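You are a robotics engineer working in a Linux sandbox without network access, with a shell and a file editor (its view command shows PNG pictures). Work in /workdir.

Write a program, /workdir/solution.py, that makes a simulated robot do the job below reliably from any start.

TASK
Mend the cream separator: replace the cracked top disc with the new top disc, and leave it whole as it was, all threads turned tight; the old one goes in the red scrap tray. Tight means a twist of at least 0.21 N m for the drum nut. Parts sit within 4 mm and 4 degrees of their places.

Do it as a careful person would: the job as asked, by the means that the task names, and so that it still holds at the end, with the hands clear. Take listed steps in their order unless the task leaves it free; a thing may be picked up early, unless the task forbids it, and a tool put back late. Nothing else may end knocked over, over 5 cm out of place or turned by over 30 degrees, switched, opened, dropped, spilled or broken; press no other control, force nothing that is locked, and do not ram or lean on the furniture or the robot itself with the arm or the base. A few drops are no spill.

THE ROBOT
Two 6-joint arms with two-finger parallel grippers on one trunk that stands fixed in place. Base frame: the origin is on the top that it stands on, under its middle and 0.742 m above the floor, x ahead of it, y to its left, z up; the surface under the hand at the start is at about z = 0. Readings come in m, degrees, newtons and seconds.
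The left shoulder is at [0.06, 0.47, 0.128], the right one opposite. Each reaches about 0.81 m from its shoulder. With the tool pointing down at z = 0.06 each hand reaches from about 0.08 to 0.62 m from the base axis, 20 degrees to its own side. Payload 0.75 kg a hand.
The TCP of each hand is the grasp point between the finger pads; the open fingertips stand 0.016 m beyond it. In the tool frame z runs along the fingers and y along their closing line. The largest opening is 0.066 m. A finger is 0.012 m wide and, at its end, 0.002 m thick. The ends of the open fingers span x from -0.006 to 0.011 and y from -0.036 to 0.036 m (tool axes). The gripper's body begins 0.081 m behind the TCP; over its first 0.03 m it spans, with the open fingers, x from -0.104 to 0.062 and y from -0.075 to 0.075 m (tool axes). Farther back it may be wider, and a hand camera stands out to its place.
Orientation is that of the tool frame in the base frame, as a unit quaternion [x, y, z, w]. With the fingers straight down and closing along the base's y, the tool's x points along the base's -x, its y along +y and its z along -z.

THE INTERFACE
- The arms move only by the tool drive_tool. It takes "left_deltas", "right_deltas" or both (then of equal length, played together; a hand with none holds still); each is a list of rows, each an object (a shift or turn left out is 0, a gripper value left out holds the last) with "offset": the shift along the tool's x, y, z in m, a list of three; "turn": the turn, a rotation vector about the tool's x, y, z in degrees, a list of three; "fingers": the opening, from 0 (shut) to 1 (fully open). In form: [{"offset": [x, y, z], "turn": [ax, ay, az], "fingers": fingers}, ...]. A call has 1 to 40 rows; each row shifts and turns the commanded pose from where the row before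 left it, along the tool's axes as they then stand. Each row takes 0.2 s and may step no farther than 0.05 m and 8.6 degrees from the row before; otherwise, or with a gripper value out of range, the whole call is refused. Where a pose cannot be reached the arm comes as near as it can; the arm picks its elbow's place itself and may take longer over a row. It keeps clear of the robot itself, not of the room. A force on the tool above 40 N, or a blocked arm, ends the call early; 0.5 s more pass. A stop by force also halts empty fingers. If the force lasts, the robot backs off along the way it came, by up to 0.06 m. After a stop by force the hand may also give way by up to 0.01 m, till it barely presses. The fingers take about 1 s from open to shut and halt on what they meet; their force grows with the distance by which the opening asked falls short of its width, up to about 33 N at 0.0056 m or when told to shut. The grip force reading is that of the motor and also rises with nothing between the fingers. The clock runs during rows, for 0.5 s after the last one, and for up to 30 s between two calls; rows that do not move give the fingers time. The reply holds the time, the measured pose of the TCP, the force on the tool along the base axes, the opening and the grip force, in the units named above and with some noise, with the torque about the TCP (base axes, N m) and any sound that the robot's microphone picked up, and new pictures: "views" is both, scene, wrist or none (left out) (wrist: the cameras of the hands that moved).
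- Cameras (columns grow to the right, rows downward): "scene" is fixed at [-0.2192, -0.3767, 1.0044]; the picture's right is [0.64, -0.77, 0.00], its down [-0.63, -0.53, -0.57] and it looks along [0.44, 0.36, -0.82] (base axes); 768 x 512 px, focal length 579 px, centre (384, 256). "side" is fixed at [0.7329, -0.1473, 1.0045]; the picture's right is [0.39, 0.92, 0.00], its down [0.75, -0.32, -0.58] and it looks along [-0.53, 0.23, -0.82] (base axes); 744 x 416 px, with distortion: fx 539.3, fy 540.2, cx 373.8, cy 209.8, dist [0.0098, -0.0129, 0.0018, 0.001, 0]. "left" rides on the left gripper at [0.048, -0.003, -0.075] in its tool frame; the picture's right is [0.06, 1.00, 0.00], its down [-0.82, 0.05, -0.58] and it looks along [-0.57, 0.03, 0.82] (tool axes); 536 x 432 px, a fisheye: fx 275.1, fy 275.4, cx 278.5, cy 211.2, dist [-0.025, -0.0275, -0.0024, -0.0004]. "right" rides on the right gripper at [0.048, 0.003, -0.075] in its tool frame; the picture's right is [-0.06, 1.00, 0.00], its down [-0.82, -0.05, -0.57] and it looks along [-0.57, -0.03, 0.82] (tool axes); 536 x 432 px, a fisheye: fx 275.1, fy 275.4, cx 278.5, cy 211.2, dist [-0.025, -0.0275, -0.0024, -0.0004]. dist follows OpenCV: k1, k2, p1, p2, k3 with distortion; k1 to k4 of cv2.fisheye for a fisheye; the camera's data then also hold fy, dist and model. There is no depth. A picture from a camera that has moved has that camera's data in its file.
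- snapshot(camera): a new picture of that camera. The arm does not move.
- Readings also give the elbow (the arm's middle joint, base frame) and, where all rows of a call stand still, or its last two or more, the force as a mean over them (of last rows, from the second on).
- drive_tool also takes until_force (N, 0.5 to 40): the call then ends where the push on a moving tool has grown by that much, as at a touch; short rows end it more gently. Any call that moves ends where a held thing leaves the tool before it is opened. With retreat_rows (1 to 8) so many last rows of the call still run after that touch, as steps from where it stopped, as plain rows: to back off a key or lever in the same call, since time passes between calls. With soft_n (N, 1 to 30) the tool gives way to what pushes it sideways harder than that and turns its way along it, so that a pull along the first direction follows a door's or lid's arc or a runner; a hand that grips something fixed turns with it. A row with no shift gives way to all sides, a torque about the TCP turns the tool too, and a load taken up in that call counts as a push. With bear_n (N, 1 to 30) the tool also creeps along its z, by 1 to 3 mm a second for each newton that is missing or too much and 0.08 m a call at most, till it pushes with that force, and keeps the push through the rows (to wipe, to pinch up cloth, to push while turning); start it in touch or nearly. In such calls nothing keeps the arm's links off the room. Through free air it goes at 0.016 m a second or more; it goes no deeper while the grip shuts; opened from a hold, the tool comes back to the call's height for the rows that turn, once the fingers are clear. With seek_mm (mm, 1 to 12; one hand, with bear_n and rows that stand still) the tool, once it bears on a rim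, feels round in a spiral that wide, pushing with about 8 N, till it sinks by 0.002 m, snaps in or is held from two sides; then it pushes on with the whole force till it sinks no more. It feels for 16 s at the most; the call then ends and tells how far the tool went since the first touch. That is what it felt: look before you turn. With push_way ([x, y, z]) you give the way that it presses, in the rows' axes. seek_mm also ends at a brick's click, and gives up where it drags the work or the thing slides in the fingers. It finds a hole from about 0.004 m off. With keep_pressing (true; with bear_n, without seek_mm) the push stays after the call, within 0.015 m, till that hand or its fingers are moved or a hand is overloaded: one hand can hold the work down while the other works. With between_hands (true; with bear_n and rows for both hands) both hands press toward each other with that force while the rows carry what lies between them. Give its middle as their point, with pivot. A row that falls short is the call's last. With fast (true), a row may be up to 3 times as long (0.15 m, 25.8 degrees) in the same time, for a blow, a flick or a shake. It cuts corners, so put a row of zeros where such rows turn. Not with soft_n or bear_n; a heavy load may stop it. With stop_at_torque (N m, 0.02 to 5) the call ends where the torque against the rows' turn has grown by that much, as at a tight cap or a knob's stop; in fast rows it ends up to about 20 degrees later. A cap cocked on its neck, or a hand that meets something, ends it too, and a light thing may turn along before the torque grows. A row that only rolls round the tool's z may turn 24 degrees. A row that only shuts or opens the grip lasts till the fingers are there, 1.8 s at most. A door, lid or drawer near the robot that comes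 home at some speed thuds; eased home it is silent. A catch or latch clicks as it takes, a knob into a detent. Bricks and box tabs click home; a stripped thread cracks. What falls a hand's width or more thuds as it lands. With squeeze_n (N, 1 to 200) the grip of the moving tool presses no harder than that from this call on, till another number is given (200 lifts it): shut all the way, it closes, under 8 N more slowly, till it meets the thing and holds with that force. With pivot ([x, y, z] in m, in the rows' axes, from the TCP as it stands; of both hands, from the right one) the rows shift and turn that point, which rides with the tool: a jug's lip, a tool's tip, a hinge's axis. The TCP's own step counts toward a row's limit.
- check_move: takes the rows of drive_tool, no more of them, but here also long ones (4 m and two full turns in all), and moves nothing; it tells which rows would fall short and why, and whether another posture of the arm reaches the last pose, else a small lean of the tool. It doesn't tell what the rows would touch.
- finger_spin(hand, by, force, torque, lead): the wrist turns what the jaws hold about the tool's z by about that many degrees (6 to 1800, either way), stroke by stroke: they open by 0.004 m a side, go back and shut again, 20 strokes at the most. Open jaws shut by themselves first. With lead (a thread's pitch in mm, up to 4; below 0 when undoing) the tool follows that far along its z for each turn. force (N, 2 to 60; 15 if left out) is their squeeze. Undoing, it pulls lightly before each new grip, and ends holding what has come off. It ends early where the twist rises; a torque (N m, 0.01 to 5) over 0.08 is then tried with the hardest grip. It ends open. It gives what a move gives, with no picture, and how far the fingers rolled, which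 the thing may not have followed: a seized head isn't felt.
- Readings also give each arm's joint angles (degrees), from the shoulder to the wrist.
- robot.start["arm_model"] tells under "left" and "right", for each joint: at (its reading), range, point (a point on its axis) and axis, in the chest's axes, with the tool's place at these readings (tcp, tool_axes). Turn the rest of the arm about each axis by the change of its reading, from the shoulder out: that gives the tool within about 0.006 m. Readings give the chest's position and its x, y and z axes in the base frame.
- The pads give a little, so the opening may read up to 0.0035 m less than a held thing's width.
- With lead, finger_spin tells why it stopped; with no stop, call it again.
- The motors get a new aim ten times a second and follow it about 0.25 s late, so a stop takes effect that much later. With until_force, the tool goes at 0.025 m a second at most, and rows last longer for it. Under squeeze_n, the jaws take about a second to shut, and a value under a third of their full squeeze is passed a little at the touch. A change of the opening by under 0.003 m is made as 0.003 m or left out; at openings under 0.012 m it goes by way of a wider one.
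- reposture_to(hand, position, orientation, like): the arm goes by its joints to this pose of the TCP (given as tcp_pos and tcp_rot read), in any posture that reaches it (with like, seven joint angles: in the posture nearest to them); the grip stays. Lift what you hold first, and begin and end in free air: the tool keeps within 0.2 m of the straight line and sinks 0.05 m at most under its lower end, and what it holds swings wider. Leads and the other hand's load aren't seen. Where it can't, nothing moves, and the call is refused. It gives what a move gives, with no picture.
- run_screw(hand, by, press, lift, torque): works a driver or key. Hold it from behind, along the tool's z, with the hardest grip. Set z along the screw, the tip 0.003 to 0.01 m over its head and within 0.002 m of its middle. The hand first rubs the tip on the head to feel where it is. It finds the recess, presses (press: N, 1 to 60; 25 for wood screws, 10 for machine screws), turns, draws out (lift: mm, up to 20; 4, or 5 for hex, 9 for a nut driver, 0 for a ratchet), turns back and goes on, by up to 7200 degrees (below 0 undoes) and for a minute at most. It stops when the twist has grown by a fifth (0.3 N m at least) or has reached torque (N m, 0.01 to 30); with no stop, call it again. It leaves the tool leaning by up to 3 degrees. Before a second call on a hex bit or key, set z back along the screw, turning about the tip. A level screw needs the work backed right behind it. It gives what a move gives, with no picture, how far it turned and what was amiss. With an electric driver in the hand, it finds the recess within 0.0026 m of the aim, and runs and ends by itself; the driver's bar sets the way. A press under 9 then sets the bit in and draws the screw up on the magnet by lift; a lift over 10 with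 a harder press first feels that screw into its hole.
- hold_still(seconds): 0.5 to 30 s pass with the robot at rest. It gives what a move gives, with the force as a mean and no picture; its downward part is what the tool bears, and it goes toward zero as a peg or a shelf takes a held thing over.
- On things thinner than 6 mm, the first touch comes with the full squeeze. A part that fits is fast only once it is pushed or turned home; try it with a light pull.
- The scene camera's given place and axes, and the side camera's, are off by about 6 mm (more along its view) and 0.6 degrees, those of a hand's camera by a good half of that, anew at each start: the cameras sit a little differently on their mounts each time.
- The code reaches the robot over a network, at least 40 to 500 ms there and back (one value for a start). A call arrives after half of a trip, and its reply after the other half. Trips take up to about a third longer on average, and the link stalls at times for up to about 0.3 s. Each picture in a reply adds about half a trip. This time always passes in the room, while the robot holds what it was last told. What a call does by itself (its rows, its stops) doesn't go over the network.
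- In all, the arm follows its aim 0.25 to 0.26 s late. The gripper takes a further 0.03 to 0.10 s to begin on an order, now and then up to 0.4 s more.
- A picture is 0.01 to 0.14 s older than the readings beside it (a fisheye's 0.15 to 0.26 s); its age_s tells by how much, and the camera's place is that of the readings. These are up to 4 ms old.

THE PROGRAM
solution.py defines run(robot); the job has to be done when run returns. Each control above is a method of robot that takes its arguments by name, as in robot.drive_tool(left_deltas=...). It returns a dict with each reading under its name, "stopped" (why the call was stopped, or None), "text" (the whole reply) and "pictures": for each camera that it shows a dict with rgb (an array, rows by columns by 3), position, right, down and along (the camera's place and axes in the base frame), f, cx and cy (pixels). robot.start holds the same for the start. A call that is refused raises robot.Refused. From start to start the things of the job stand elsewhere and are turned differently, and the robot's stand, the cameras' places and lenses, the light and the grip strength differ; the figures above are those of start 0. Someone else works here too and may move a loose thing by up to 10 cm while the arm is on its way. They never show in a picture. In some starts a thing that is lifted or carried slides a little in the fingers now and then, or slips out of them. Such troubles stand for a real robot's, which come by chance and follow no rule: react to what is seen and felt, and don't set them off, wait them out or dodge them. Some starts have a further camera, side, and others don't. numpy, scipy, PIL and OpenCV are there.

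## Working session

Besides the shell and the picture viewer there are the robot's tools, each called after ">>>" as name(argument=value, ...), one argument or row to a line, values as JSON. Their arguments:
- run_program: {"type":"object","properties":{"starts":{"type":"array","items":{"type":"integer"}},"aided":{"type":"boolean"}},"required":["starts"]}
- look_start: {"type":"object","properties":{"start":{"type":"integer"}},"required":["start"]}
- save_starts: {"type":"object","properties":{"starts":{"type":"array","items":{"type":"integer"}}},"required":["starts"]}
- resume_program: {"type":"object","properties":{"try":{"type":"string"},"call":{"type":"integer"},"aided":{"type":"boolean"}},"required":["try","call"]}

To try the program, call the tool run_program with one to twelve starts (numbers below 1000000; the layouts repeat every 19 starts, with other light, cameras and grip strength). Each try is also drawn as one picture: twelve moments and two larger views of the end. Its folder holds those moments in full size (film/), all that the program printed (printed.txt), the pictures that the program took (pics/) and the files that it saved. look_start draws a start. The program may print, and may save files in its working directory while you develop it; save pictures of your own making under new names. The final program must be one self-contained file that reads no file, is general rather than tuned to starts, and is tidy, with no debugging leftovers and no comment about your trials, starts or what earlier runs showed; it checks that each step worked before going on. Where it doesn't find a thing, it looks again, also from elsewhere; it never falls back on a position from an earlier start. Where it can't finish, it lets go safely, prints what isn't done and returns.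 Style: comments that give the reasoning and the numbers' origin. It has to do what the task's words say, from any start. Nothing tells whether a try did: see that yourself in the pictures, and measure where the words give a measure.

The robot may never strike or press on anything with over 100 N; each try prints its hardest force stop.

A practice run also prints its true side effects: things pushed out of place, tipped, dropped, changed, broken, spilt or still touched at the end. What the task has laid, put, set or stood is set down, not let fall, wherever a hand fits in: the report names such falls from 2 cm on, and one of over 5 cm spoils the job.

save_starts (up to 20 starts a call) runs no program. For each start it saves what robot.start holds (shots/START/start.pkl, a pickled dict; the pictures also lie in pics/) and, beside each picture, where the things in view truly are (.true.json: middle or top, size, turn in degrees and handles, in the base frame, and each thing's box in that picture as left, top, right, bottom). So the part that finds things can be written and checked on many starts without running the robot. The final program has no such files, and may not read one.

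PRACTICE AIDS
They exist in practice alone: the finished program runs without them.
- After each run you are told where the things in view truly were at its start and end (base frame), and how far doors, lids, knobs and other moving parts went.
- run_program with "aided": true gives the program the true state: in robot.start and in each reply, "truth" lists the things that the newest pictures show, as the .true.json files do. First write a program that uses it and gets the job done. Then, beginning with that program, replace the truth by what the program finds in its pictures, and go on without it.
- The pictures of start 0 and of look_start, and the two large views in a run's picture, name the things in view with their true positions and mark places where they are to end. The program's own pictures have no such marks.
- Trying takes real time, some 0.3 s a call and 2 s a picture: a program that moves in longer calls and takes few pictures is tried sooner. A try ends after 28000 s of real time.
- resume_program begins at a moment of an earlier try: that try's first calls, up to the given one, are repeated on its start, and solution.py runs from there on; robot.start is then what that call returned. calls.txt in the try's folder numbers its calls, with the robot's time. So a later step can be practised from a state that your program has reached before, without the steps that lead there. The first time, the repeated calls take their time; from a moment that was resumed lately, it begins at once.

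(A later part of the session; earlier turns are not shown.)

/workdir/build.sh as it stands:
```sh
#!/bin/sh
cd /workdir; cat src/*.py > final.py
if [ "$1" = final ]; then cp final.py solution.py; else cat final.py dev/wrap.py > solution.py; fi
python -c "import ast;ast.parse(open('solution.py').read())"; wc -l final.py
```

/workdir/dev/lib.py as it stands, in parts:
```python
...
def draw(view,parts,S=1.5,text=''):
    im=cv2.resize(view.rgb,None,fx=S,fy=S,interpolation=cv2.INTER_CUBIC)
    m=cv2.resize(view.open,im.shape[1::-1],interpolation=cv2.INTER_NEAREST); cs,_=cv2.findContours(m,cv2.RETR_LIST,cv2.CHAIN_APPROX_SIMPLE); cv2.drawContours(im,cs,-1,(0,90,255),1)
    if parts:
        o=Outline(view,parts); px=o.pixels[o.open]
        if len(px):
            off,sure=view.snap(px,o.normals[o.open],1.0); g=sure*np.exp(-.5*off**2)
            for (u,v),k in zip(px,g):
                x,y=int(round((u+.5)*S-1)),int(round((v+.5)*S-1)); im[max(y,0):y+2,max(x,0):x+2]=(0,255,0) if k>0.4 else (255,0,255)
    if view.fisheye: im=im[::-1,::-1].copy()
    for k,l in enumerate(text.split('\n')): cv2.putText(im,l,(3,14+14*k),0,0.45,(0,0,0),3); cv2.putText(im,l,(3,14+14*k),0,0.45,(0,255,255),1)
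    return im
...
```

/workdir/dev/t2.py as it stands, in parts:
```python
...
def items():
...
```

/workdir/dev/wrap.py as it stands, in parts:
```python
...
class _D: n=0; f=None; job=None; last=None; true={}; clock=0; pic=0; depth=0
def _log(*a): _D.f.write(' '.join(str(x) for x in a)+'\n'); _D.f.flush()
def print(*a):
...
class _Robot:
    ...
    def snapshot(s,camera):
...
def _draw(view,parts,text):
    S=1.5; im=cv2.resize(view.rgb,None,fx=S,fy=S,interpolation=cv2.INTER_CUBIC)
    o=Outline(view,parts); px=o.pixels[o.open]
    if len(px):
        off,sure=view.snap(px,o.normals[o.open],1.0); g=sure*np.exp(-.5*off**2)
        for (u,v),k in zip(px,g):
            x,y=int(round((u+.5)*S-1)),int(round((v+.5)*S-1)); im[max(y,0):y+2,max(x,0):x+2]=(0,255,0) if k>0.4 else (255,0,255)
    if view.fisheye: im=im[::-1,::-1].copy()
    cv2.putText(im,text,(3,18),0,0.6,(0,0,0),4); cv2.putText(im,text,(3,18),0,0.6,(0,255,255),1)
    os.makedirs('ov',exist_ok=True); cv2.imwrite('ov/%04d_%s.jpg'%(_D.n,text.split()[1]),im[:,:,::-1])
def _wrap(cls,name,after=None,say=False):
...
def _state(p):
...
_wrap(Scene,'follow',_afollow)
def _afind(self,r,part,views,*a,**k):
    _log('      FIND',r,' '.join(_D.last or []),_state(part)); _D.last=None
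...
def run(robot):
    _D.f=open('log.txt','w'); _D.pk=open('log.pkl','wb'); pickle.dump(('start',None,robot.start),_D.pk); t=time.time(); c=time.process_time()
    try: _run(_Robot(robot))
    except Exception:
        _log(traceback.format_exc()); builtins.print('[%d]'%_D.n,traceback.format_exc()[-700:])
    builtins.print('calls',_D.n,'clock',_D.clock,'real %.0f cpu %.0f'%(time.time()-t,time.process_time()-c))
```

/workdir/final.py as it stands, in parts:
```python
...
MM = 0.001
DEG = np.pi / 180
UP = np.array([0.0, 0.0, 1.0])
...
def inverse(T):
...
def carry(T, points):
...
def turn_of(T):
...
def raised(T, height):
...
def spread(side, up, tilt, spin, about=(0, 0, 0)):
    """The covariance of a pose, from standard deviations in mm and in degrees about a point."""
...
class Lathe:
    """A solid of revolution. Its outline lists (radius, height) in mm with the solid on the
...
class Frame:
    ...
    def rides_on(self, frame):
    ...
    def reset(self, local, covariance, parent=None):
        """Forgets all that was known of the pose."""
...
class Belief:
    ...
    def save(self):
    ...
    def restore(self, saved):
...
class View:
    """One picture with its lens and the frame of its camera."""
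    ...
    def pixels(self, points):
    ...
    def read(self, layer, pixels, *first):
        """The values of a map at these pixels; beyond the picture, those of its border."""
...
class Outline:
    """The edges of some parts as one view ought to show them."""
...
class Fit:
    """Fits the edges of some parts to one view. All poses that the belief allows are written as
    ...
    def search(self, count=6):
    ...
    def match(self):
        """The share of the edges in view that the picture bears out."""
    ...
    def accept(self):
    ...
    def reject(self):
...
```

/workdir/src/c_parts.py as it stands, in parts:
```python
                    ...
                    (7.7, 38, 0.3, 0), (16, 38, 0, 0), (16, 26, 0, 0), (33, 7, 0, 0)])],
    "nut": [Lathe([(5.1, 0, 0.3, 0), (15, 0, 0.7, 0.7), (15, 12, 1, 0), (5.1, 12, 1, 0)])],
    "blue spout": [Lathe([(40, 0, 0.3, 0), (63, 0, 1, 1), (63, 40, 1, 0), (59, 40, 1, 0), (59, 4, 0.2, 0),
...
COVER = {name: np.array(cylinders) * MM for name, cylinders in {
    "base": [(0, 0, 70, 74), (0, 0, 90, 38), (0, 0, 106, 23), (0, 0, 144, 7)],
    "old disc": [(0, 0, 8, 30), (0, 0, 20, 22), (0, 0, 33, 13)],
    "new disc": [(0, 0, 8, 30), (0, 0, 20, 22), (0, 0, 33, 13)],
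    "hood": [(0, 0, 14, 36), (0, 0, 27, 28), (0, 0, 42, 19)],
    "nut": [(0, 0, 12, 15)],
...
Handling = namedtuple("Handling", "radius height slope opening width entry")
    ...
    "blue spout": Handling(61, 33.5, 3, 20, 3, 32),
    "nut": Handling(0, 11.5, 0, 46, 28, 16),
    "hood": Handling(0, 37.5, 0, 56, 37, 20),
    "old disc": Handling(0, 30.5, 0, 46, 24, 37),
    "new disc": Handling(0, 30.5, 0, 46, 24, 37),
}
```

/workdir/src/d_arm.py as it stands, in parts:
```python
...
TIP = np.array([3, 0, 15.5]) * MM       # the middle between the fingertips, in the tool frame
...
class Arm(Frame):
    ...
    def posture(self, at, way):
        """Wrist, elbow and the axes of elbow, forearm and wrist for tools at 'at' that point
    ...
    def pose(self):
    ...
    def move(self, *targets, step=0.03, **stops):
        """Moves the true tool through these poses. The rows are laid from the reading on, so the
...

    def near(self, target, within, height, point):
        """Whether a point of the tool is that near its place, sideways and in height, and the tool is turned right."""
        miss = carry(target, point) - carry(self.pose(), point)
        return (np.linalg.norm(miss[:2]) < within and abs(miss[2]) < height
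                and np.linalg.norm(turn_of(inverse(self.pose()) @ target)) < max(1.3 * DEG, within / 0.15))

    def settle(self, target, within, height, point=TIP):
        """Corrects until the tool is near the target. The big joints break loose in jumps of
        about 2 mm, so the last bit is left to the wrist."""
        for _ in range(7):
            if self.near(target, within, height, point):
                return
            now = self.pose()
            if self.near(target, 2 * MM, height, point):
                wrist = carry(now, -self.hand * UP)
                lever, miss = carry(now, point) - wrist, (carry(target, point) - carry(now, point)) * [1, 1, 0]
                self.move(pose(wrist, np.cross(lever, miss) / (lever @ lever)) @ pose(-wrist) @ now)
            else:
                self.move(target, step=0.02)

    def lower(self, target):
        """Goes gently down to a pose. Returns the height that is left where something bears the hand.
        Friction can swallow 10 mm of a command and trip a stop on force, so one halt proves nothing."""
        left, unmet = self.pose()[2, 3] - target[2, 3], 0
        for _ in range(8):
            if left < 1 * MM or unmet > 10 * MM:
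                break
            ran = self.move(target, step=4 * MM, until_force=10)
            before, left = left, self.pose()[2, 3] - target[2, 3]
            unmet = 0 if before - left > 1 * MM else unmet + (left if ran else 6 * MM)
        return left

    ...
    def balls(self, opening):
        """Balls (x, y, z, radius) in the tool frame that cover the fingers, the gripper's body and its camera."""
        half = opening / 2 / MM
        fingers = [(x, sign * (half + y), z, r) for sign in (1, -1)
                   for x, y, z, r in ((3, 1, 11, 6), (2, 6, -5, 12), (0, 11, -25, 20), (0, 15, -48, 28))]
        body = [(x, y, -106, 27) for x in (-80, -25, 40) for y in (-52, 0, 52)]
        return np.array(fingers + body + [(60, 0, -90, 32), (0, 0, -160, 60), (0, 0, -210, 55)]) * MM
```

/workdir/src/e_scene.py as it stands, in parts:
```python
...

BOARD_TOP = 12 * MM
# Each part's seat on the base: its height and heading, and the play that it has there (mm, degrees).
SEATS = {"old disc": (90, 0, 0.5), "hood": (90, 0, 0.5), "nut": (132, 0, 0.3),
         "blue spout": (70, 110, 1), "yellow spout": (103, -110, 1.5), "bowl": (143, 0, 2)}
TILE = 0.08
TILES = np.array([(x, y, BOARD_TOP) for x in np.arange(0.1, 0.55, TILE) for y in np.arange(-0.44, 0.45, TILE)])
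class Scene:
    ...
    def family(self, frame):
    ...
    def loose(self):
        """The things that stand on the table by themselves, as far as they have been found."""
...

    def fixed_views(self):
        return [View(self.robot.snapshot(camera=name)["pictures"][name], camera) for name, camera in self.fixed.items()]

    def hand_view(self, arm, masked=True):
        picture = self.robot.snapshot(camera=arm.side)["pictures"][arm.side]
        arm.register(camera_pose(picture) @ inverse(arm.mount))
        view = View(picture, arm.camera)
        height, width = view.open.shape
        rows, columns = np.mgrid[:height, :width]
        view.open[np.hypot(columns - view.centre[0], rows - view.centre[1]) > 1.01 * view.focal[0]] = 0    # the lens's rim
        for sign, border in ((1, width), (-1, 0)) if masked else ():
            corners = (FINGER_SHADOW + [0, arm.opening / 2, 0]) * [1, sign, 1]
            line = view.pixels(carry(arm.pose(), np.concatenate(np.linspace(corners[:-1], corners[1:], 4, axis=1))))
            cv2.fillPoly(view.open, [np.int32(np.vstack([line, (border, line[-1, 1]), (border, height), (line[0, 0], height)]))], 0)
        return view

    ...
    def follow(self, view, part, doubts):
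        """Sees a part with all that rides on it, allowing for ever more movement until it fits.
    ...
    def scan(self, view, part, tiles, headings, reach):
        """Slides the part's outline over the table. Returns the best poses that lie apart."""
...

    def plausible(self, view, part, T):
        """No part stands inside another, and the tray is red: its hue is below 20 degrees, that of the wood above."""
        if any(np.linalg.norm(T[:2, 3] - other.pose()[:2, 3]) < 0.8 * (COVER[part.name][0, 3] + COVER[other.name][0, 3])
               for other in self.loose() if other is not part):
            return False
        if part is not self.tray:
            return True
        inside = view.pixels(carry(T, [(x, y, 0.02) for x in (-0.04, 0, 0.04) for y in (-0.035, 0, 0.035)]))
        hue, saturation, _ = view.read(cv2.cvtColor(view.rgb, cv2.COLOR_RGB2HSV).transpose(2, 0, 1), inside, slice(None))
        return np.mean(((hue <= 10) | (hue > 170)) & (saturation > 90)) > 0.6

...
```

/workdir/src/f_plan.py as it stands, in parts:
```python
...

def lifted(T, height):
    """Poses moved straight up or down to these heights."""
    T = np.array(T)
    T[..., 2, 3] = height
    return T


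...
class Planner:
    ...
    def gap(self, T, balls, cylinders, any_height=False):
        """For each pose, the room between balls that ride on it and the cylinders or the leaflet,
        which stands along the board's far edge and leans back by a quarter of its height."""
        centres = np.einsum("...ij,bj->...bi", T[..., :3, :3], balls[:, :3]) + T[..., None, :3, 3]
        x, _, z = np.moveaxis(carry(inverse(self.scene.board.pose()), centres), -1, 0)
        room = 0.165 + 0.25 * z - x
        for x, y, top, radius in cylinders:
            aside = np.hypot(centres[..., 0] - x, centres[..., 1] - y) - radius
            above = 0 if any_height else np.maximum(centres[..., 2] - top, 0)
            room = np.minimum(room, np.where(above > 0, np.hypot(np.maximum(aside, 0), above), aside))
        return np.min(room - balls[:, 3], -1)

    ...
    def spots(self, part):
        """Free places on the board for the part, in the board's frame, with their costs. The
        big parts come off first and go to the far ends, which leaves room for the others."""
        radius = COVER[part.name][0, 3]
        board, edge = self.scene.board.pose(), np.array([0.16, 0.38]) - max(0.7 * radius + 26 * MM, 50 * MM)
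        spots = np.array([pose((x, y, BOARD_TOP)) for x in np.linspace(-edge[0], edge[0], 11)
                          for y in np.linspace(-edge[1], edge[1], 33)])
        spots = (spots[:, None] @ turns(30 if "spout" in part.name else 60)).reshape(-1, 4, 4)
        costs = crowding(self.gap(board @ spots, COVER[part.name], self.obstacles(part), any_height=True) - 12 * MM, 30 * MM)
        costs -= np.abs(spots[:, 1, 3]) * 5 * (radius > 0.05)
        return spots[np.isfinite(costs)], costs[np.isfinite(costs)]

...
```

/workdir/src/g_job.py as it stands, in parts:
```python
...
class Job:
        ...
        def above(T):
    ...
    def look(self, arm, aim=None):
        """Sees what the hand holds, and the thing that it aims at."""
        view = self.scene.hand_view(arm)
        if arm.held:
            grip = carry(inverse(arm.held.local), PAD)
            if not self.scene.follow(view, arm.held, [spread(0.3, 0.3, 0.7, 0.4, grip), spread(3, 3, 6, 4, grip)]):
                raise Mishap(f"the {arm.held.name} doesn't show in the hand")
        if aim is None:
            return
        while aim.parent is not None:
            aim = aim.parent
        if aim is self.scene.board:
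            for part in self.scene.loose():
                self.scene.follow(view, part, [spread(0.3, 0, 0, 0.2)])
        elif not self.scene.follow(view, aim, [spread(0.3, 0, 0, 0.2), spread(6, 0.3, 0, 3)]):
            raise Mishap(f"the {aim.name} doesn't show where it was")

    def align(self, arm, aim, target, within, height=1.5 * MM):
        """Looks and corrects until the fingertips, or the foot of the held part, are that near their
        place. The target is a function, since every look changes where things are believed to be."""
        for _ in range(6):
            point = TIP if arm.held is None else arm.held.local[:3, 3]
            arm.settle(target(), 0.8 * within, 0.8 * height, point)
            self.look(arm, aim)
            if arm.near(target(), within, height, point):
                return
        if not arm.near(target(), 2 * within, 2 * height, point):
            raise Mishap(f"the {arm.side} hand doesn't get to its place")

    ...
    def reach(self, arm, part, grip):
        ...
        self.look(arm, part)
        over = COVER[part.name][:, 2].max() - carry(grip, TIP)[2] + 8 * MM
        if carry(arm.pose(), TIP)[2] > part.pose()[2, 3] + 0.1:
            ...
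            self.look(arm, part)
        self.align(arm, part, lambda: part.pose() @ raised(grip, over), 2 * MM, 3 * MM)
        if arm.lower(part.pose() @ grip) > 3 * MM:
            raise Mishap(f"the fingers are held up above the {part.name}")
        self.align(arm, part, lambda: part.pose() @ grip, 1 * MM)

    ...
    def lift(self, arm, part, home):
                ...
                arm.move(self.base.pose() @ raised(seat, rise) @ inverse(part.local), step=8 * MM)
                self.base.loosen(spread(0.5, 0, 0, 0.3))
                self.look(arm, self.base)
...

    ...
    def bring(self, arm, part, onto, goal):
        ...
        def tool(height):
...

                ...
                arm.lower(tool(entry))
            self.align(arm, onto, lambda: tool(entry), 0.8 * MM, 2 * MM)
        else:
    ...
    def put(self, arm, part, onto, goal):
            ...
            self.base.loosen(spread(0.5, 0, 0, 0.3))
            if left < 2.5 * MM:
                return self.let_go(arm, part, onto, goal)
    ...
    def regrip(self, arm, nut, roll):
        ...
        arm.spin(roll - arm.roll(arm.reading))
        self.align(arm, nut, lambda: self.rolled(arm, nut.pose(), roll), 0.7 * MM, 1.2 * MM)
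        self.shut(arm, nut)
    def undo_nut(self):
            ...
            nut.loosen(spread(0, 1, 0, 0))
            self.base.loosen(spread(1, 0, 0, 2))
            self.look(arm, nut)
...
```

View /workdir/v/a.png

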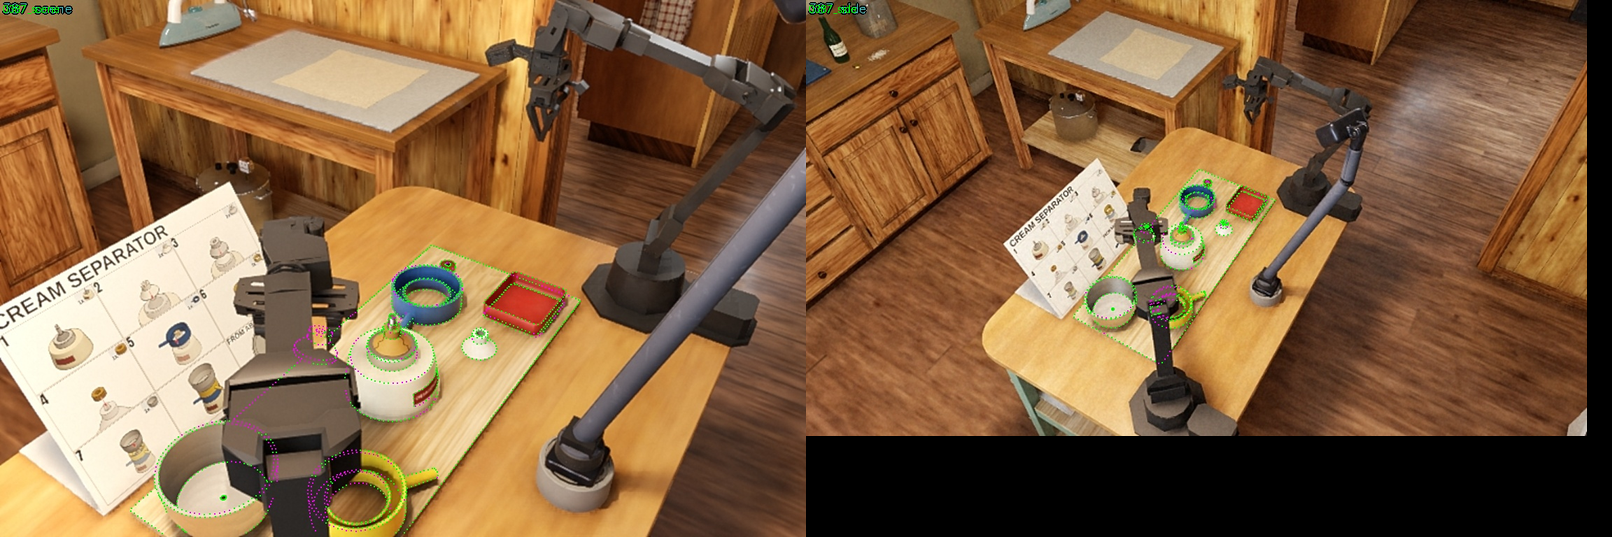

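```bash
cd /workdir; python - <<'EOF'
def sub(f,pairs):
    s=open(f).read()
    for a,b in pairs:
        assert s.count(a)==1,(f,a,s.count(a))
        s=s.replace(a,b)
    open(f,'w').write(s)
open('/workdir/dev/ed.py','w').write('''def sub(f,pairs):
    f='/workdir/'+f; s=open(f).read()
    for a,b in pairs:
        assert s.count(a)==1,(f,a,s.count(a))
        s=s.replace(a,b)
    open(f,'w').write(s)
def between(f,a,b,new):
    f='/workdir/'+f; s=open(f).read(); i=s.index(a); j=s.index(b,i) if b else len(s)
    open(f,'w').write(s[:i]+new+s[j:])
''')
exec(open('/workdir/dev/ed.py').read())
between('src/e_scene.py','    def fixed_views','    def hand_view','''    def fixed_views(self):
        views = [View(self.robot.snapshot(camera=name)["pictures"][name], camera) for name, camera in self.fixed.items()]
        for view in views:
            for ball in np.vstack([arm.bulk() for arm in self.arms.values()]):
                radius = view.focal[0] * ball[3] / np.linalg.norm(ball[:3] - view.camera.pose()[:3, 3])
                cv2.circle(view.open, np.int32(view.pixels(ball[:3])), int(radius), 0, -1)
        return views

''')
between('src/e_scene.py','    def plausible',None,'''    def overhang(self, T):
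        """How far a place lies beyond the board's edge; negative on the board."""
        return np.max(np.abs(carry(inverse(self.board.pose()), T[:3, 3])[:2]) - BOARD_HALF)

    def plausible(self, view, part, T):
        """No part stands inside another or in the leaflet, and the tray is red: its hue is below
        20 degrees, that of the wood above."""
        if part is self.base:
            return True
        if carry(inverse(self.board.pose()), T[:3, 3])[0] > BOARD_HALF[0] or any(
                np.linalg.norm(T[:2, 3] - other.pose()[:2, 3]) < 0.8 * (COVER[part.name][0, 3] + COVER[other.name][0, 3])
                for other in self.loose() if other is not part):
            return False
        inside = view.pixels(carry(T, [(x, y, 0.02) for x in (-0.04, 0, 0.04) for y in (-0.035, 0, 0.035)]))
        hue, saturation, _ = view.read(cv2.cvtColor(view.rgb, cv2.COLOR_RGB2HSV).transpose(2, 0, 1), inside, slice(None))
        return part is not self.tray or np.mean(((hue <= 10) | (hue > 170)) & (saturation > 90)) > 0.6

    def find(self, part, views, within=np.inf):
        """Searches each view for the part, up to that far from where it was, and takes the
        place that all the views together bear out best."""
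        saved, best = self.belief.save(), (0, None)
        tiles = TILES[np.linalg.norm(TILES[:, :2] - part.pose()[:2, 3], axis=1) < within + 0.7 * TILE]
        headed = part is self.base or part is self.tray or "spout" in part.name
        for view in views:
            places = self.scan(view, part, tiles, range(0, 180, 15) if part is self.tray else [0], TILE / 2)
            for T in [T for T in places if self.plausible(view, part, T)][:5]:
                if headed:
                    T = self.scan(view, part, [T[:3, 3]], range(0, 360, 6), 5 * MM)[0]
                # A thing with its middle on the board stands flat. Else it lies on the table or aslant over the edge.
                flat = part is self.base or self.overhang(T) < -10 * MM
                part.reset(T if flat else raised(T, -BOARD_TOP / 2),
                           spread(15, 0.3, 0.1, 6 * headed) if flat else spread(15, 5, 9, 6 * headed))
                score = self.witness(part, [view] + [other for other in views if other is not view])
                if score > best[0]:
                    best = score, self.belief.save()
                self.belief.restore(saved)
            self.belief.restore(saved)
        self.belief.restore(best[1] or saved)
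        return best[1] is not None

    def witness(self, part, views):
        """Fits a part that was just found in the first view to all views, and adds up how well that goes.
        True places show 72 % of their edges or more, the best of false ones about 64 %."""
        score = 0
        for view in views:
            fit = Fit(view, self.family(part)).search()
            if fit.shown.sum() > 12 and fit.match() > (0.66 if view is views[0] else 0.5):
                fit.accept()
                score += fit.score
            else:
                fit.reject()
                if view is views[0]:
                    break
        return score

    def missing(self, part, views):
        """Whether some view ought to show the part where it is believed to be, and none does."""
        matches = []
        for view in views:
            fit = Fit(view, self.family(part)).search()
            fit.reject()
            matches += [fit.match()] * bool(fit.shown.sum() > 15)
        return bool(matches) and max(matches) < 0.5

    def survey(self):
        """Checks with the fixed cameras that the loose things stand where they did."""
        views = self.fixed_views()
        for part in self.loose():
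            if self.missing(part, views) and self.find(part, views, within=0.12):
                print(f"The {part.name} has been moved.")
''')
sub('src/e_scene.py',[('BOARD_TOP = 12 * MM\n','BOARD_TOP = 12 * MM\nBOARD_HALF = np.array([0.16, 0.38])\n')])
sub('src/f_plan.py',[('np.array([0.16, 0.38]) - max','BOARD_HALF - max'),('room = 0.165 + 0.25 * z - x','room = BOARD_HALF[0] + 5 * MM + 0.25 * z - x')])
sub('src/c_parts.py',[('"nut": [Lathe([(5.1, 0, 0.3, 0), (15, 0, 0.7, 0.7), (15, 12, 1, 0), (5.1, 12, 1, 0)])]','"nut": [Lathe([(6, 0, 0, 0), (15, 0, 0.7, 0.7), (15, 12, 1, 0), (6, 12, 0.5, 0)])]'),
 ('Handling(0, 11.5, 0, 46, 28, 16)','Handling(0, 12.5, 0, 46, 28, 16)'),('Handling(0, 37.5, 0, 56','Handling(0, 39, 0, 56'),
 ('"old disc": Handling(0, 30.5','"old disc": Handling(0, 32'),('"new disc": Handling(0, 30.5','"new disc": Handling(0, 32')])
between('src/d_arm.py','    def near(','    def lower(','''    def near(self, target, within, height, point):
        """Whether a point of the tool is that near its place, sideways and in height, and the tool is turned right."""
        miss = carry(target, point) - carry(self.pose(), point)
        return (np.linalg.norm(miss[:2]) < within and abs(miss[2]) < height
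                and np.linalg.norm(turn_of(inverse(self.pose()) @ target)) < 1.5 * DEG)

    def settle(self, target, within, height, point=TIP):
        """Corrects until the tool is near the target. Shoulder and elbow break loose in jumps of
        up to 8 mm, mostly in height, so the last bit sideways is left to the wrist."""
        for _ in range(8):
            if self.near(target, within, height, point):
                return
            now = self.pose()
            miss = carry(target, point) - carry(now, point)
            wrist = carry(now, -self.hand * UP)
            lever = carry(now, point) - wrist
            swung = pose(wrist, np.cross(lever, miss * [1, 1, 0]) / (lever @ lever)) @ pose(-wrist) @ now
            if self.near(target, 4 * MM, height, point) and np.linalg.norm(turn_of(inverse(swung) @ target)) < 1.3 * DEG:
                self.move(swung)
            else:
                self.move(raised(target, -miss[2] * (abs(miss[2]) < height)), step=0.02)

''')
sub('src/d_arm.py',[('''        return np.array(fingers + body + [(60, 0, -90, 32), (0, 0, -160, 60), (0, 0, -210, 55)]) * MM
''','''        return np.array(fingers + body + [(60, 0, -90, 32), (0, 0, -160, 60), (0, 0, -210, 55)]) * MM

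    def bulk(self):
        """Balls in the room that cover the whole arm with a margin, for blanking it out of pictures."""
        T, balls = self.pose(), self.balls(self.opening)
        wrist, elbow = self.posture(T[:3, 3], T[:3, 2])[:2]
        links = np.vstack([np.linspace(self.shoulder, elbow, 7), np.linspace(elbow, wrist, 7)])
        return np.r_[np.c_[carry(T, balls[:, :3]), balls[:, 3] + 20 * MM], np.c_[links, [0.06] * 7 + [0.08] * 7]]
''')])
s=open('src/g_job.py').read()
s=s.replace('spread(0.5, 0, 0, 0.3)','spread(0.5, 0, 0, 0)').replace('spread(1, 0, 0, 2)','spread(0.7, 0, 0, 0)')
s=s.replace('''[spread(0.3, 0, 0, 0.2)])
        elif not self.scene.follow(view, aim, [spread(0.3, 0, 0, 0.2), spread(6, 0.3, 0, 3)]):''','''[spread(0.3, 0, 0, 0)])
        elif not self.scene.follow(view, aim, [spread(0.3, 0, 0, 0), spread(6, 0.3, 0, 3 * (aim is not self.base))]):''')
s=s.replace('''self.align(arm, part, lambda: part.pose() @ raised(grip, over), 2 * MM, 3 * MM)''','''self.align(arm, part, lambda: part.pose() @ raised(grip, over), 3 * MM, 5 * MM)''')
s=s.replace('''self.align(arm, part, lambda: part.pose() @ grip, 1 * MM)''','''self.align(arm, part, lambda: part.pose() @ grip, 1.5 * MM, 2.5 * MM)''')
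s=s.replace('''carry(grip, TIP)[2] + 8 * MM''','''carry(grip, TIP)[2] + 12 * MM''')
s=s.replace('''height=1.5 * MM):''','''height):''')
s=s.replace('''arm.settle(target(), 0.8 * within, 0.8 * height, point)''','''arm.settle(target(), within - 0.2 * MM, height - 0.2 * MM, point)''')
s=s.replace('''roll), 0.7 * MM, 1.2 * MM)''','''roll), 1.5 * MM, 3 * MM)''')
s=s.replace('''lambda: tool(entry), 0.8 * MM, 2 * MM)''','''lambda: tool(entry), 1 * MM, 3 * MM)''')
s=s.replace('''if left < 2.5 * MM:''','''if left < (2.5 if onto.rides_on(self.base) else 5) * MM:''')
s=s.replace('''if arm.lower(part.pose() @ grip) > 3 * MM:''','''if arm.lower(raised(part.pose() @ grip, 1 * MM)) > 3 * MM:''')
open('src/g_job.py','w').write(s)
sub('dev/wrap.py',[('''def _afind(''','''def _amiss(self,r,part,views):
    _log('      missing',r,' '.join(_D.last or []),_state(part)); _D.last=None
_wrap(Scene,'missing',_amiss)
def _afind('''),('''    o=Outline(view,parts); px=o.pixels[o.open]
''','''    m=cv2.resize(view.open,im.shape[1::-1],interpolation=cv2.INTER_NEAREST); cs,_=cv2.findContours(m,cv2.RETR_LIST,cv2.CHAIN_APPROX_SIMPLE); cv2.drawContours(im,cs,-1,(0,90,255),1)
    o=Outline(view,parts); px=o.pixels[o.open]
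'''),("traceback.format_exc()[-700:]","''.join(traceback.format_exc().splitlines(True)[-3:])")])
EOF
./build.sh
```

```text
1311 final.py
```

>>> run_program(
  starts=[0,2,3],
  aided=true,
)

```text
start 0: the program ran to its end; ended at 559 s after 358 calls; force stops 0; side effects: cs nut is still touched; picture: runs/015_start0/film.png
truly, at the start (base frame, m): new top disc middle [0.127, -0.126, 0.024], turned 156.0 degrees; skim milk spout middle [0.296, 0.019, 0.102], turned 110.0 degrees; cream spout middle [0.296, -0.029, 0.139], turned -110.0 degrees; milk bowl middle [0.305, -0.005, 0.193], turned -90.0 degrees; scrap top [0.22, -0.3, 0.016], turned -90.0 degrees; red scrap tray middle [0.22, -0.3, 0.026], turned -90.0 degrees; separator base middle [0.305, -0.005, 0.084], turned -90.0 degrees; separator board middle [0.305, -0.005, 0.006], turned -90.0 degrees; separator leaflet middle [0.575, 0.215, 0.133], turned -90.0 degrees
truly, at the end (base frame, m): new top disc middle [0.307, -0.005, 0.119], turned 171.0 degrees; drum hood middle [0.307, -0.005, 0.123], turned -91.0 degrees; skim milk spout middle [0.203, 0.207, 0.032], turned 120.0 degrees; cream spout middle [0.366, -0.321, 0.036], turned -120.0 degrees; milk bowl middle [0.367, 0.293, 0.05], turned -89.0 degrees; drum nut middle [0.307, -0.005, 0.16], turned -109.0 degrees; cracked top disc middle [0.22, -0.299, 0.033], turned -91.0 degrees; scrap top [0.22, -0.3, 0.016], turned -90.0 degrees; separator base middle [0.307, -0.005, 0.084], turned -89.0 degrees; separator board middle [0.305, -0.005, 0.006], turned -90.0 degrees; red scrap tray middle [0.22, -0.3, 0.026], turned -90.0 degrees; separator leaflet middle [0.575, 0.215, 0.133], turned -90.0 degrees
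[114] nut [-0.05  0.11  1.05]
[120] nut [-0.04  0.12  2.28]
[128] nut [-0.04  0.13  3.6 ]
[135] nut [-0.03  0.14  5.09]
[141] nut [-0.02  0.14  6.54]
[147] nut [-0.02  0.15  8.  ]
[153] nut [-0.02  0.15  9.48]
[156] pull [ 0.04  0.24 -0.04] [0.09 0.32 9.55]
[164] nut [-0.04 -0.   11.46]
[167] pull [ 0.13  0.95 11.56] [-0.46 -1.77 23.82]
[352] left 0.0005732553962639608
[353] set [ 0.24 -0.26  9.88]
[355] turned [0.59 0.4  9.91]
[358]     T=p.pose(); s='%s %s tilt %.1f yaw %.1f'%(p.name,(T[:3,3]/MM).round(1),np.degrees(np.arccos(min(T[2,2],1))),np.degrees(np.arctan2(T[1,0],T[0,0])))
                                              ^^^^^^
AttributeError: 'Arm' object has no attribute 'name'

calls 358 clock 558.8 real 873 cpu 55

start 2: the program ran to its end; ended at 510 s after 414 calls; force stops 0; side effects: cs nut is still touched; picture: runs/015_start2/film.png
truly, at the start (base frame, m): new top disc middle [0.176, -0.202, 0.024], turned -79.0 degrees; skim milk spout middle [0.346, -0.03, 0.102], turned 110.0 degrees; cream spout middle [0.346, -0.079, 0.139], turned -110.0 degrees; milk bowl middle [0.355, -0.055, 0.193], turned -90.0 degrees; scrap top [0.27, -0.35, 0.016], turned -90.0 degrees; red scrap tray middle [0.27, -0.35, 0.026], turned -90.0 degrees; separator base middle [0.355, -0.055, 0.084], turned -90.0 degrees
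truly, at the end (base frame, m): drum hood middle [0.354, -0.054, 0.123], turned -91.0 degrees; skim milk spout middle [0.41, 0.16, 0.032], turned 90.0 degrees; cream spout middle [0.273, 0.228, 0.036], turned -119.0 degrees; milk bowl middle [0.435, -0.355, 0.05], turned -90.0 degrees; drum nut middle [0.355, -0.055, 0.159], turned -73.0 degrees; cracked top disc middle [0.271, -0.35, 0.033], turned -96.0 degrees; scrap top [0.271, -0.35, 0.016], turned -90.0 degrees; separator base middle [0.355, -0.055, 0.084], turned -90.0 degrees; separator board middle [0.355, -0.055, 0.006], turned -90.0 degrees; red scrap tray middle [0.271, -0.35, 0.026], turned -90.0 degrees; separator leaflet middle [0.632, 0.184, 0.133], turned -90.0 degrees
[137] nut [-0.11  0.2   1.52]
[148] nut [-0.09  0.2   2.91]
[157] nut [-0.08  0.21  4.25]
[163] nut [-0.07  0.22  5.75]
[169] nut [-0.06  0.22  7.08]
[176] nut [-0.05  0.22  8.63]
[179] pull [-0.14 -0.11  0.15] [-0.21  0.14  8.25]
[189] nut [-0.17  0.13  9.76]
[192] pull [-0.31 -0.27  0.3 ] [-0.19  0.22  9.8 ]
[201] nut [-0.24 -0.04 10.63]
[204] pull [ 0.43 -0.77  8.44] [-0.12 -0.72 18.72]
[408] left 0.000246630362662148
[409] set [-0.35 -0.71  9.71]
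[411] turned [-0.14 -0.8   8.24]
[414]     T=p.pose(); s='%s %s tilt %.1f yaw %.1f'%(p.name,(T[:3,3]/MM).round(1),np.degrees(np.arccos(min(T[2,2],1))),np.degrees(np.arctan2(T[1,0],T[0,0])))
                                              ^^^^^^
AttributeError: 'Arm' object has no attribute 'name'

calls 414 clock 510.2 real 836 cpu 55

start 3: the program ran to its end; ended at 327 s after 234 calls; force stops 0; side effects: none; picture: runs/015_start3/film.png
truly, at the start (base frame, m): new top disc middle [0.216, -0.004, 0.029], turned 62.0 degrees; skim milk spout middle [0.346, 0.069, 0.102], turned 110.0 degrees; cream spout middle [0.346, 0.021, 0.139], turned -110.0 degrees; milk bowl middle [0.355, 0.045, 0.193], turned -90.0 degrees; scrap top [0.3, -0.183, 0.016], turned -107.0 degrees; red scrap tray middle [0.3, -0.183, 0.026], turned -107.0 degrees; separator leaflet middle [0.625, 0.265, 0.133], turned -90.0 degrees
truly, at the end (base frame, m): new top disc middle [0.216, -0.004, 0.029], turned 62.0 degrees; drum hood middle [0.246, 0.107, 0.033], turned -89.0 degrees; skim milk spout middle [0.418, 0.183, 0.032], turned -179.0 degrees; cream spout middle [0.251, 0.236, 0.036], turned -119.0 degrees; milk bowl middle [0.416, 0.348, 0.05], turned -89.0 degrees; drum nut middle [0.264, 0.375, 0.018], turned 139.0 degrees; cracked top disc middle [0.355, 0.045, 0.119], turned -90.0 degrees; scrap top [0.3, -0.183, 0.016], turned -107.0 degrees; separator base middle [0.355, 0.045, 0.084], turned -90.0 degrees; separator board middle [0.355, 0.045, 0.006], turned -90.0 degrees; red scrap tray middle [0.3, -0.183, 0.026], turned -107.0 degrees; separator leaflet middle [0.625, 0.265, 0.133], turned -90.0 degrees
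[111] nut [ 0.08 -0.05  1.32]
[117] nut [ 0.08 -0.07  2.75]
[123] nut [ 0.08 -0.07  4.12]
[132] nut [ 0.09 -0.08  5.67]
[138] nut [ 0.1  -0.09  7.03]
[152] nut [ 0.12 -0.09  8.36]
[165] nut [ 0.13 -0.1   9.9 ]
[168] pull [ 0.09 -0.11  0.07] [ 0.31 -0.48 10.34]
[176] nut [ 0.08 -0.11 11.3 ]
[179] pull [-0.38  0.21 12.14] [ 0.01 -0.26 23.69]
[234]   File "solution.py", line 1111, in reach
    raise Mishap(f"the fingers are held up above the {part.name}")
<run_path>.Mishap: the fingers are held up above the old disc

calls 234 clock 327.2 real 512 cpu 45
```

```bash
cd /workdir; cut -c1-210 runs/015_start3/log.txt | grep -v "n0/z0" | awk '/transfer old disc/{p=1} p' | head -48
```

```text
  == 220 transfer old disc tray
      missing False 16/0.90/n36/z0.7 17/0.82/n47/z0.6 new disc [214.9  -6.4  12.2] tilt 0.0 yaw -0.0 [err [-1. -2. -0.] tilt 0 yaw 62.0]
      missing False 8/0.80/n21/z1.6 18/0.83/n60/z1.9 hood [246.4 105.6  11.8] tilt 0.1 yaw 0.3 [err [ 0. -1. -0.] tilt 0 yaw -89.0]
      missing False 19/0.81/n70/z2.2 21/0.79/n97/z2.2 blue spout [444.5 180.1  11.6] tilt 0.2 yaw -179.7 [err [ 1. -3. -0.] tilt 0 yaw -179.0]
      missing False -inf/0.00/n2/z0.0 9/0.78/n28/z2.1 yellow spout [264.3 257.7  11.8] tilt 0.1 yaw -119.7 [err [ 1. -1. -1.] tilt 0 yaw -119.0]
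      missing False 22/0.79/n131/z3.2 4/0.62/n14/z0.7 bowl [418.  345.4  11.5] tilt 0.2 yaw -0.0 [err [ 2. -3. -1.] tilt 0 yaw -89.0]
      missing False 24/0.87/n78/z0.7 17/0.68/n89/z1.2 tray [ 297.8 -184.4   11.8] tilt 0.0 yaw -107.2 [err [-2. -1. -0.] tilt 0 yaw -107.0]
    == 222 pick right old disc 
      == 222 reach right old disc 
        == 222 go_home left
          == 222 travel left 
    223 313s l 13 d [ 139.4  286.9 -116.3] [ -0.8   7.  -35.3]   -> [274.3 435.2 297.2] F [0.7, -1.2, -1.0] T [-0.01, -0.09, 0.03] op 56.0 0.0 j 0.7  
    224 314s r 2 d [0 0 0] [0 0 0]  0.6969696969696969 -> [ 281.7 -431.4  297.8] F [1.4, -0.7, -0.6] T [0.03, 0.0, 0.04] op 45.6 0.1 j 0.5  
        == 224 travel right 
    225 318s r 18 d [-322.7  303.6  178.3] [ -6.1 -19.8 -49.1]   -> [357.7  42.7 186.1] F [-2.7, -5.4, -1.7] T [0.09, -0.02, 0.0] op 45.6 0.1 j 1.7  
      see hand True 55/0.79/n334/z2.6 base [355.8  44.   12. ] tilt 0.1 yaw -1.3 [err [ 1. -1. -0.] tilt 0 yaw -90.0]
         old disc [355.8  44.2 102.2] tilt 0.0 yaw -1.3 [err [ 1. -1. -0.] tilt 0 yaw -90.0]
        == 226 align right old disc   
    227 320s r 3 d [ 4.  10.  24.6] [ 2.4 -1.7 -3.7]   -> [352.8  52.6 154.3] F [1.6, 3.5, 1.1] T [-0.05, 0.05, 0.0] op 45.6 0.1 j 0.9  
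    228 321s r 2 d [-1.9 -0.1 -7.2] [ 0.1 -0.7  0.1]   -> [353.2  51.4 154.5] F [1.6, 4.8, -0.1] T [0.02, 0.04, 0.01] op 45.6 0.0 j 0.9  
    229 322s r 2 d [-2.7  0.8 -6.7] [-0.2 -0.8  0.2]   -> [351.4  51.6 157.3] F [0.4, 1.2, -1.6] T [0.08, 0.0, 0.02] op 45.6 0.0 j 1.1  
      see hand True 60/0.77/n419/z1.6 base [355.9  44.1  12. ] tilt 0.1 yaw -1.3 [err [ 1. -1. -0.] tilt 0 yaw -90.0]
         old disc [356.   44.4 102.3] tilt 0.1 yaw -1.3 [err [ 1. -1. -0.] tilt 0 yaw -90.0]
         miss [1.  0.3 4.2] 0.6 deg True
    231 324s r 5 d [ 5.3  0.7 14.9] [-0.3 -0.6 -0.3] {'until_force': 10}  -> [350.9  53.5 148.3] F [3.1, 5.1, 1.0] T [-0.09, 0.02, -0.01] op 45.6 0.0 j 0.7  
    232 325s r 3 d [ 2.9 -0.8  6. ] [0.  0.7 0.1] {'until_force': 10}  -> [350.4  52.  143.2] F [0.2, -0.2, -0.2] T [0.06, -0.04, 0.02] op 45.6 0.0 j 1.0  
    233 326s r 2 d [-0.4 -0.9  1.9] [ 0.1  0.3 -0.2] {'until_force': 10}  -> [351.6  51.4 145.2] F [-0.7, -0.6, -1.4] T [0.07, -0.08, 0.0] op 45.6 0.0 j 0.8  
    234 327s r 2 d [0.3 0.6 3.6] [ 0.1  0.3 -0.2] {'until_force': 10}  -> [352.6  52.5 150.3] F [-0.7, -2.2, -1.0] T [-0.06, 0.06, 0.01] op 45.6 0.0 j 0.4  
         lower left 8.5
Traceback (most recent call last):
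  File "solution.py", line 1398, in run
    try: _run(_Robot(robot))
         ~~~~^^^^^^^^^^^^^^^
  File "solution.py", line 1311, in run
    Job(robot).work()
    ~~~~~~~~~~~~~~~^^
  File "solution.py", line 1352, in g
    try: r=f(self,*a,**k); return r
           ~^^^^^^^^^^^^^
  File "solution.py", line 1300, in work
    self.transfer("old disc", self.scene.tray)
    ~~~~~~~~~~~~~^^^^^^^^^^^^^^^^^^^^^^^^^^^^^
  File "solution.py", line 1352, in g
    try: r=f(self,*a,**k); return r
           ~^^^^^^^^^^^^^
  File "solution.py", line 1194, in transfer
    self.pick(arm, part, grip)
    ~~~~~~~~~^^^^^^^^^^^^^^^^^
```

```bash
cd /workdir; for s in 0 2; do cut -c1-200 runs/015_start$s/log.txt | grep -v "n0/z0" | awk '/== .* screw_nut/{p=1} p' | awk '/ bring /{p=1} p' | grep -v "^  File\|^    try\|~~~" | tail -42 | head -34; echo; done
```

```text
    352 548s r 3 d [-1.   0.2  4.9] [1.1 0.3 0. ] {'until_force': 10}  -> [305.5  -1.5 172. ] F [-0.9, -1.8, -3.6] T [0.15, -0.01, 0.02] op 26.9 33.0 j -149.9 stopped in row 3 (right hand): the force 
         lower left 0.6
>>> left 0.0005732553962639608
      see hand True 18/0.88/n88/z4.1 nut [301.7  -3.5 154.4] tilt 1.1 yaw 92.6 [err [-3.  2. -1.] tilt 0 yaw -172.0]
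      see hand True 44/0.71/n273/z2.1 base [301.9  -3.5  12.3] tilt 0.2 yaw -0.0 [err [-3.  2.  0.] tilt 0 yaw -90.0]
         held rel aim [ 0.2 -0.3  9.9] [-0.4 -0.9 92.7]
>>> set [ 0.24 -0.26  9.88]
    354 555s r 26 d [0.  0.  1.5] [  0.   0. 300.] {'stop_at_torque': 0.3}  -> [304.7   0.3 171.4] F [2.1, 4.7, 6.9] T [-0.06, 0.19, 0.03] op 26.8 32.8 j 149.5  
      see hand True 24/0.89/n88/z2.4 nut [302.9  -2.5 154.1] tilt 1.0 yaw 152.7 [err [-4.  2.  0.] tilt 0 yaw -108.0]
      see hand True 39/0.67/n264/z2.2 base [302.2  -3.2  12.3] tilt 0.2 yaw -0.0 [err [-5.  2.  0.] tilt 0 yaw -89.0]
         held rel aim [0.6 0.4 9.9] [  1.6  -0.5 152.7]
>>> turned [0.59 0.4  9.91]
    == 355 comes_off right nut
      == 355 take_up right nut
    356 557s r 5 d [-0.1 -0.1 -9. ] [-0. -0. -0.] {'until_force': 10}  -> [304.7   0.3 171.5] F [3.7, 4.4, 6.8] T [-0.17, 0.16, 0.02] op 26.8 32.8 j 150.0 stopped in row 4 (right hand): the force on t
    357 559s r 4 d [ 0.8  0.4 -8.5] [-0.3  0.2 -0. ] {'until_force': 10}  -> [304.7   0.3 171.5] F [1.8, 5.4, 7.9] T [-0.17, 0.1, 0.0] op 26.8 33.1 j 150.0 stopped in row 4 (right hand): the force on 
      see hand True 27/0.89/n87/z0.2 nut [302.3  -2.4 154.4] tilt 1.0 yaw 152.7 [err [-5.  3.  0.] tilt 0 yaw -109.0]
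         held rel aim [-2.1  0.  17.7] [154.4 -88.9  -3.4]
Traceback (most recent call last):
ValueError: operands could not be broadcast together with shapes (15,15) (6,6) (15,15) 

During handling of the above exception, another exception occurred:

Traceback (most recent call last):

    408 501s r 4 d [ 0.2 -0.5  8.6] [ 0.2 -0.2  0.3] {'until_force': 10}  -> [357.9 -58.6 172.6] F [1.4, 0.2, 6.5] T [0.04, 0.15, 0.03] op 27.0 32.7 j -150.1  
         lower left 0.2
>>> left 0.000246630362662148
      see hand True 26/0.88/n101/z1.8 nut [354.5 -56.6 154.2] tilt 0.6 yaw 84.8 [err [-1. -2.  0.] tilt 0 yaw -135.0]
      see hand True 53/0.78/n270/z1.3 base [355.1 -56.3  12.4] tilt 0.2 yaw 1.0 [err [-0. -1.  0.] tilt 0 yaw -90.0]
         held rel aim [-0.4 -0.7  9.7] [-0.3 -0.4 83.8]
>>> set [-0.35 -0.71  9.71]
    410 507s r 26 d [0.  0.  1.5] [  0.   0. 300.] {'stop_at_torque': 0.3}  -> [356.9 -58.1 170.4] F [0.9, 0.7, 9.8] T [-0.06, 0.13, 0.04] op 26.7 32.8 j 149.9  
      see hand True 25/0.86/n100/z2.0 nut [355.1 -56.1 152.4] tilt 0.5 yaw 144.8 [err [ 0. -1. -1.] tilt 0 yaw -73.0]
      see hand True 52/0.78/n271/z1.7 base [355.1 -56.   12.4] tilt 0.2 yaw 1.0 [err [-0. -1.  0.] tilt 0 yaw -90.0]
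         held rel aim [-0.1 -0.8  8.2] [  0.8  -0.2 143.8]
>>> turned [-0.14 -0.8   8.24]
    == 411 comes_off right nut
      == 411 take_up right nut
    412 509s r 4 d [-0.4 -0.3 -9. ] [-0. -0. -0.] {'until_force': 10}  -> [356.9 -58.  170.6] F [-0.8, -2.1, -9.0] T [0.15, -0.34, 0.04] op 26.7 33.3 j 150.1  
    413 510s r 4 d [-0.6  0.4 -8.8] [-0.2  0.3 -0.1] {'until_force': 10}  -> [357.  -57.8 170.8] F [-2.3, -1.5, -15.5] T [0.17, -0.25, 0.05] op 27.0 32.9 j 150.1  
      see hand True 28/0.88/n101/z0.6 nut [354.8 -56.1 153.1] tilt 0.5 yaw 144.6 [err [-0. -1.  0.] tilt 0 yaw -73.0]
         held rel aim [-0.5 -0.  18. ] [154.  -88.8  -2.6]
Traceback (most recent call last):
ValueError: operands could not be broadcast together with shapes (15,15) (6,6) (15,15) 

During handling of the above exception, another exception occurred:

Traceback (most recent call last):
```

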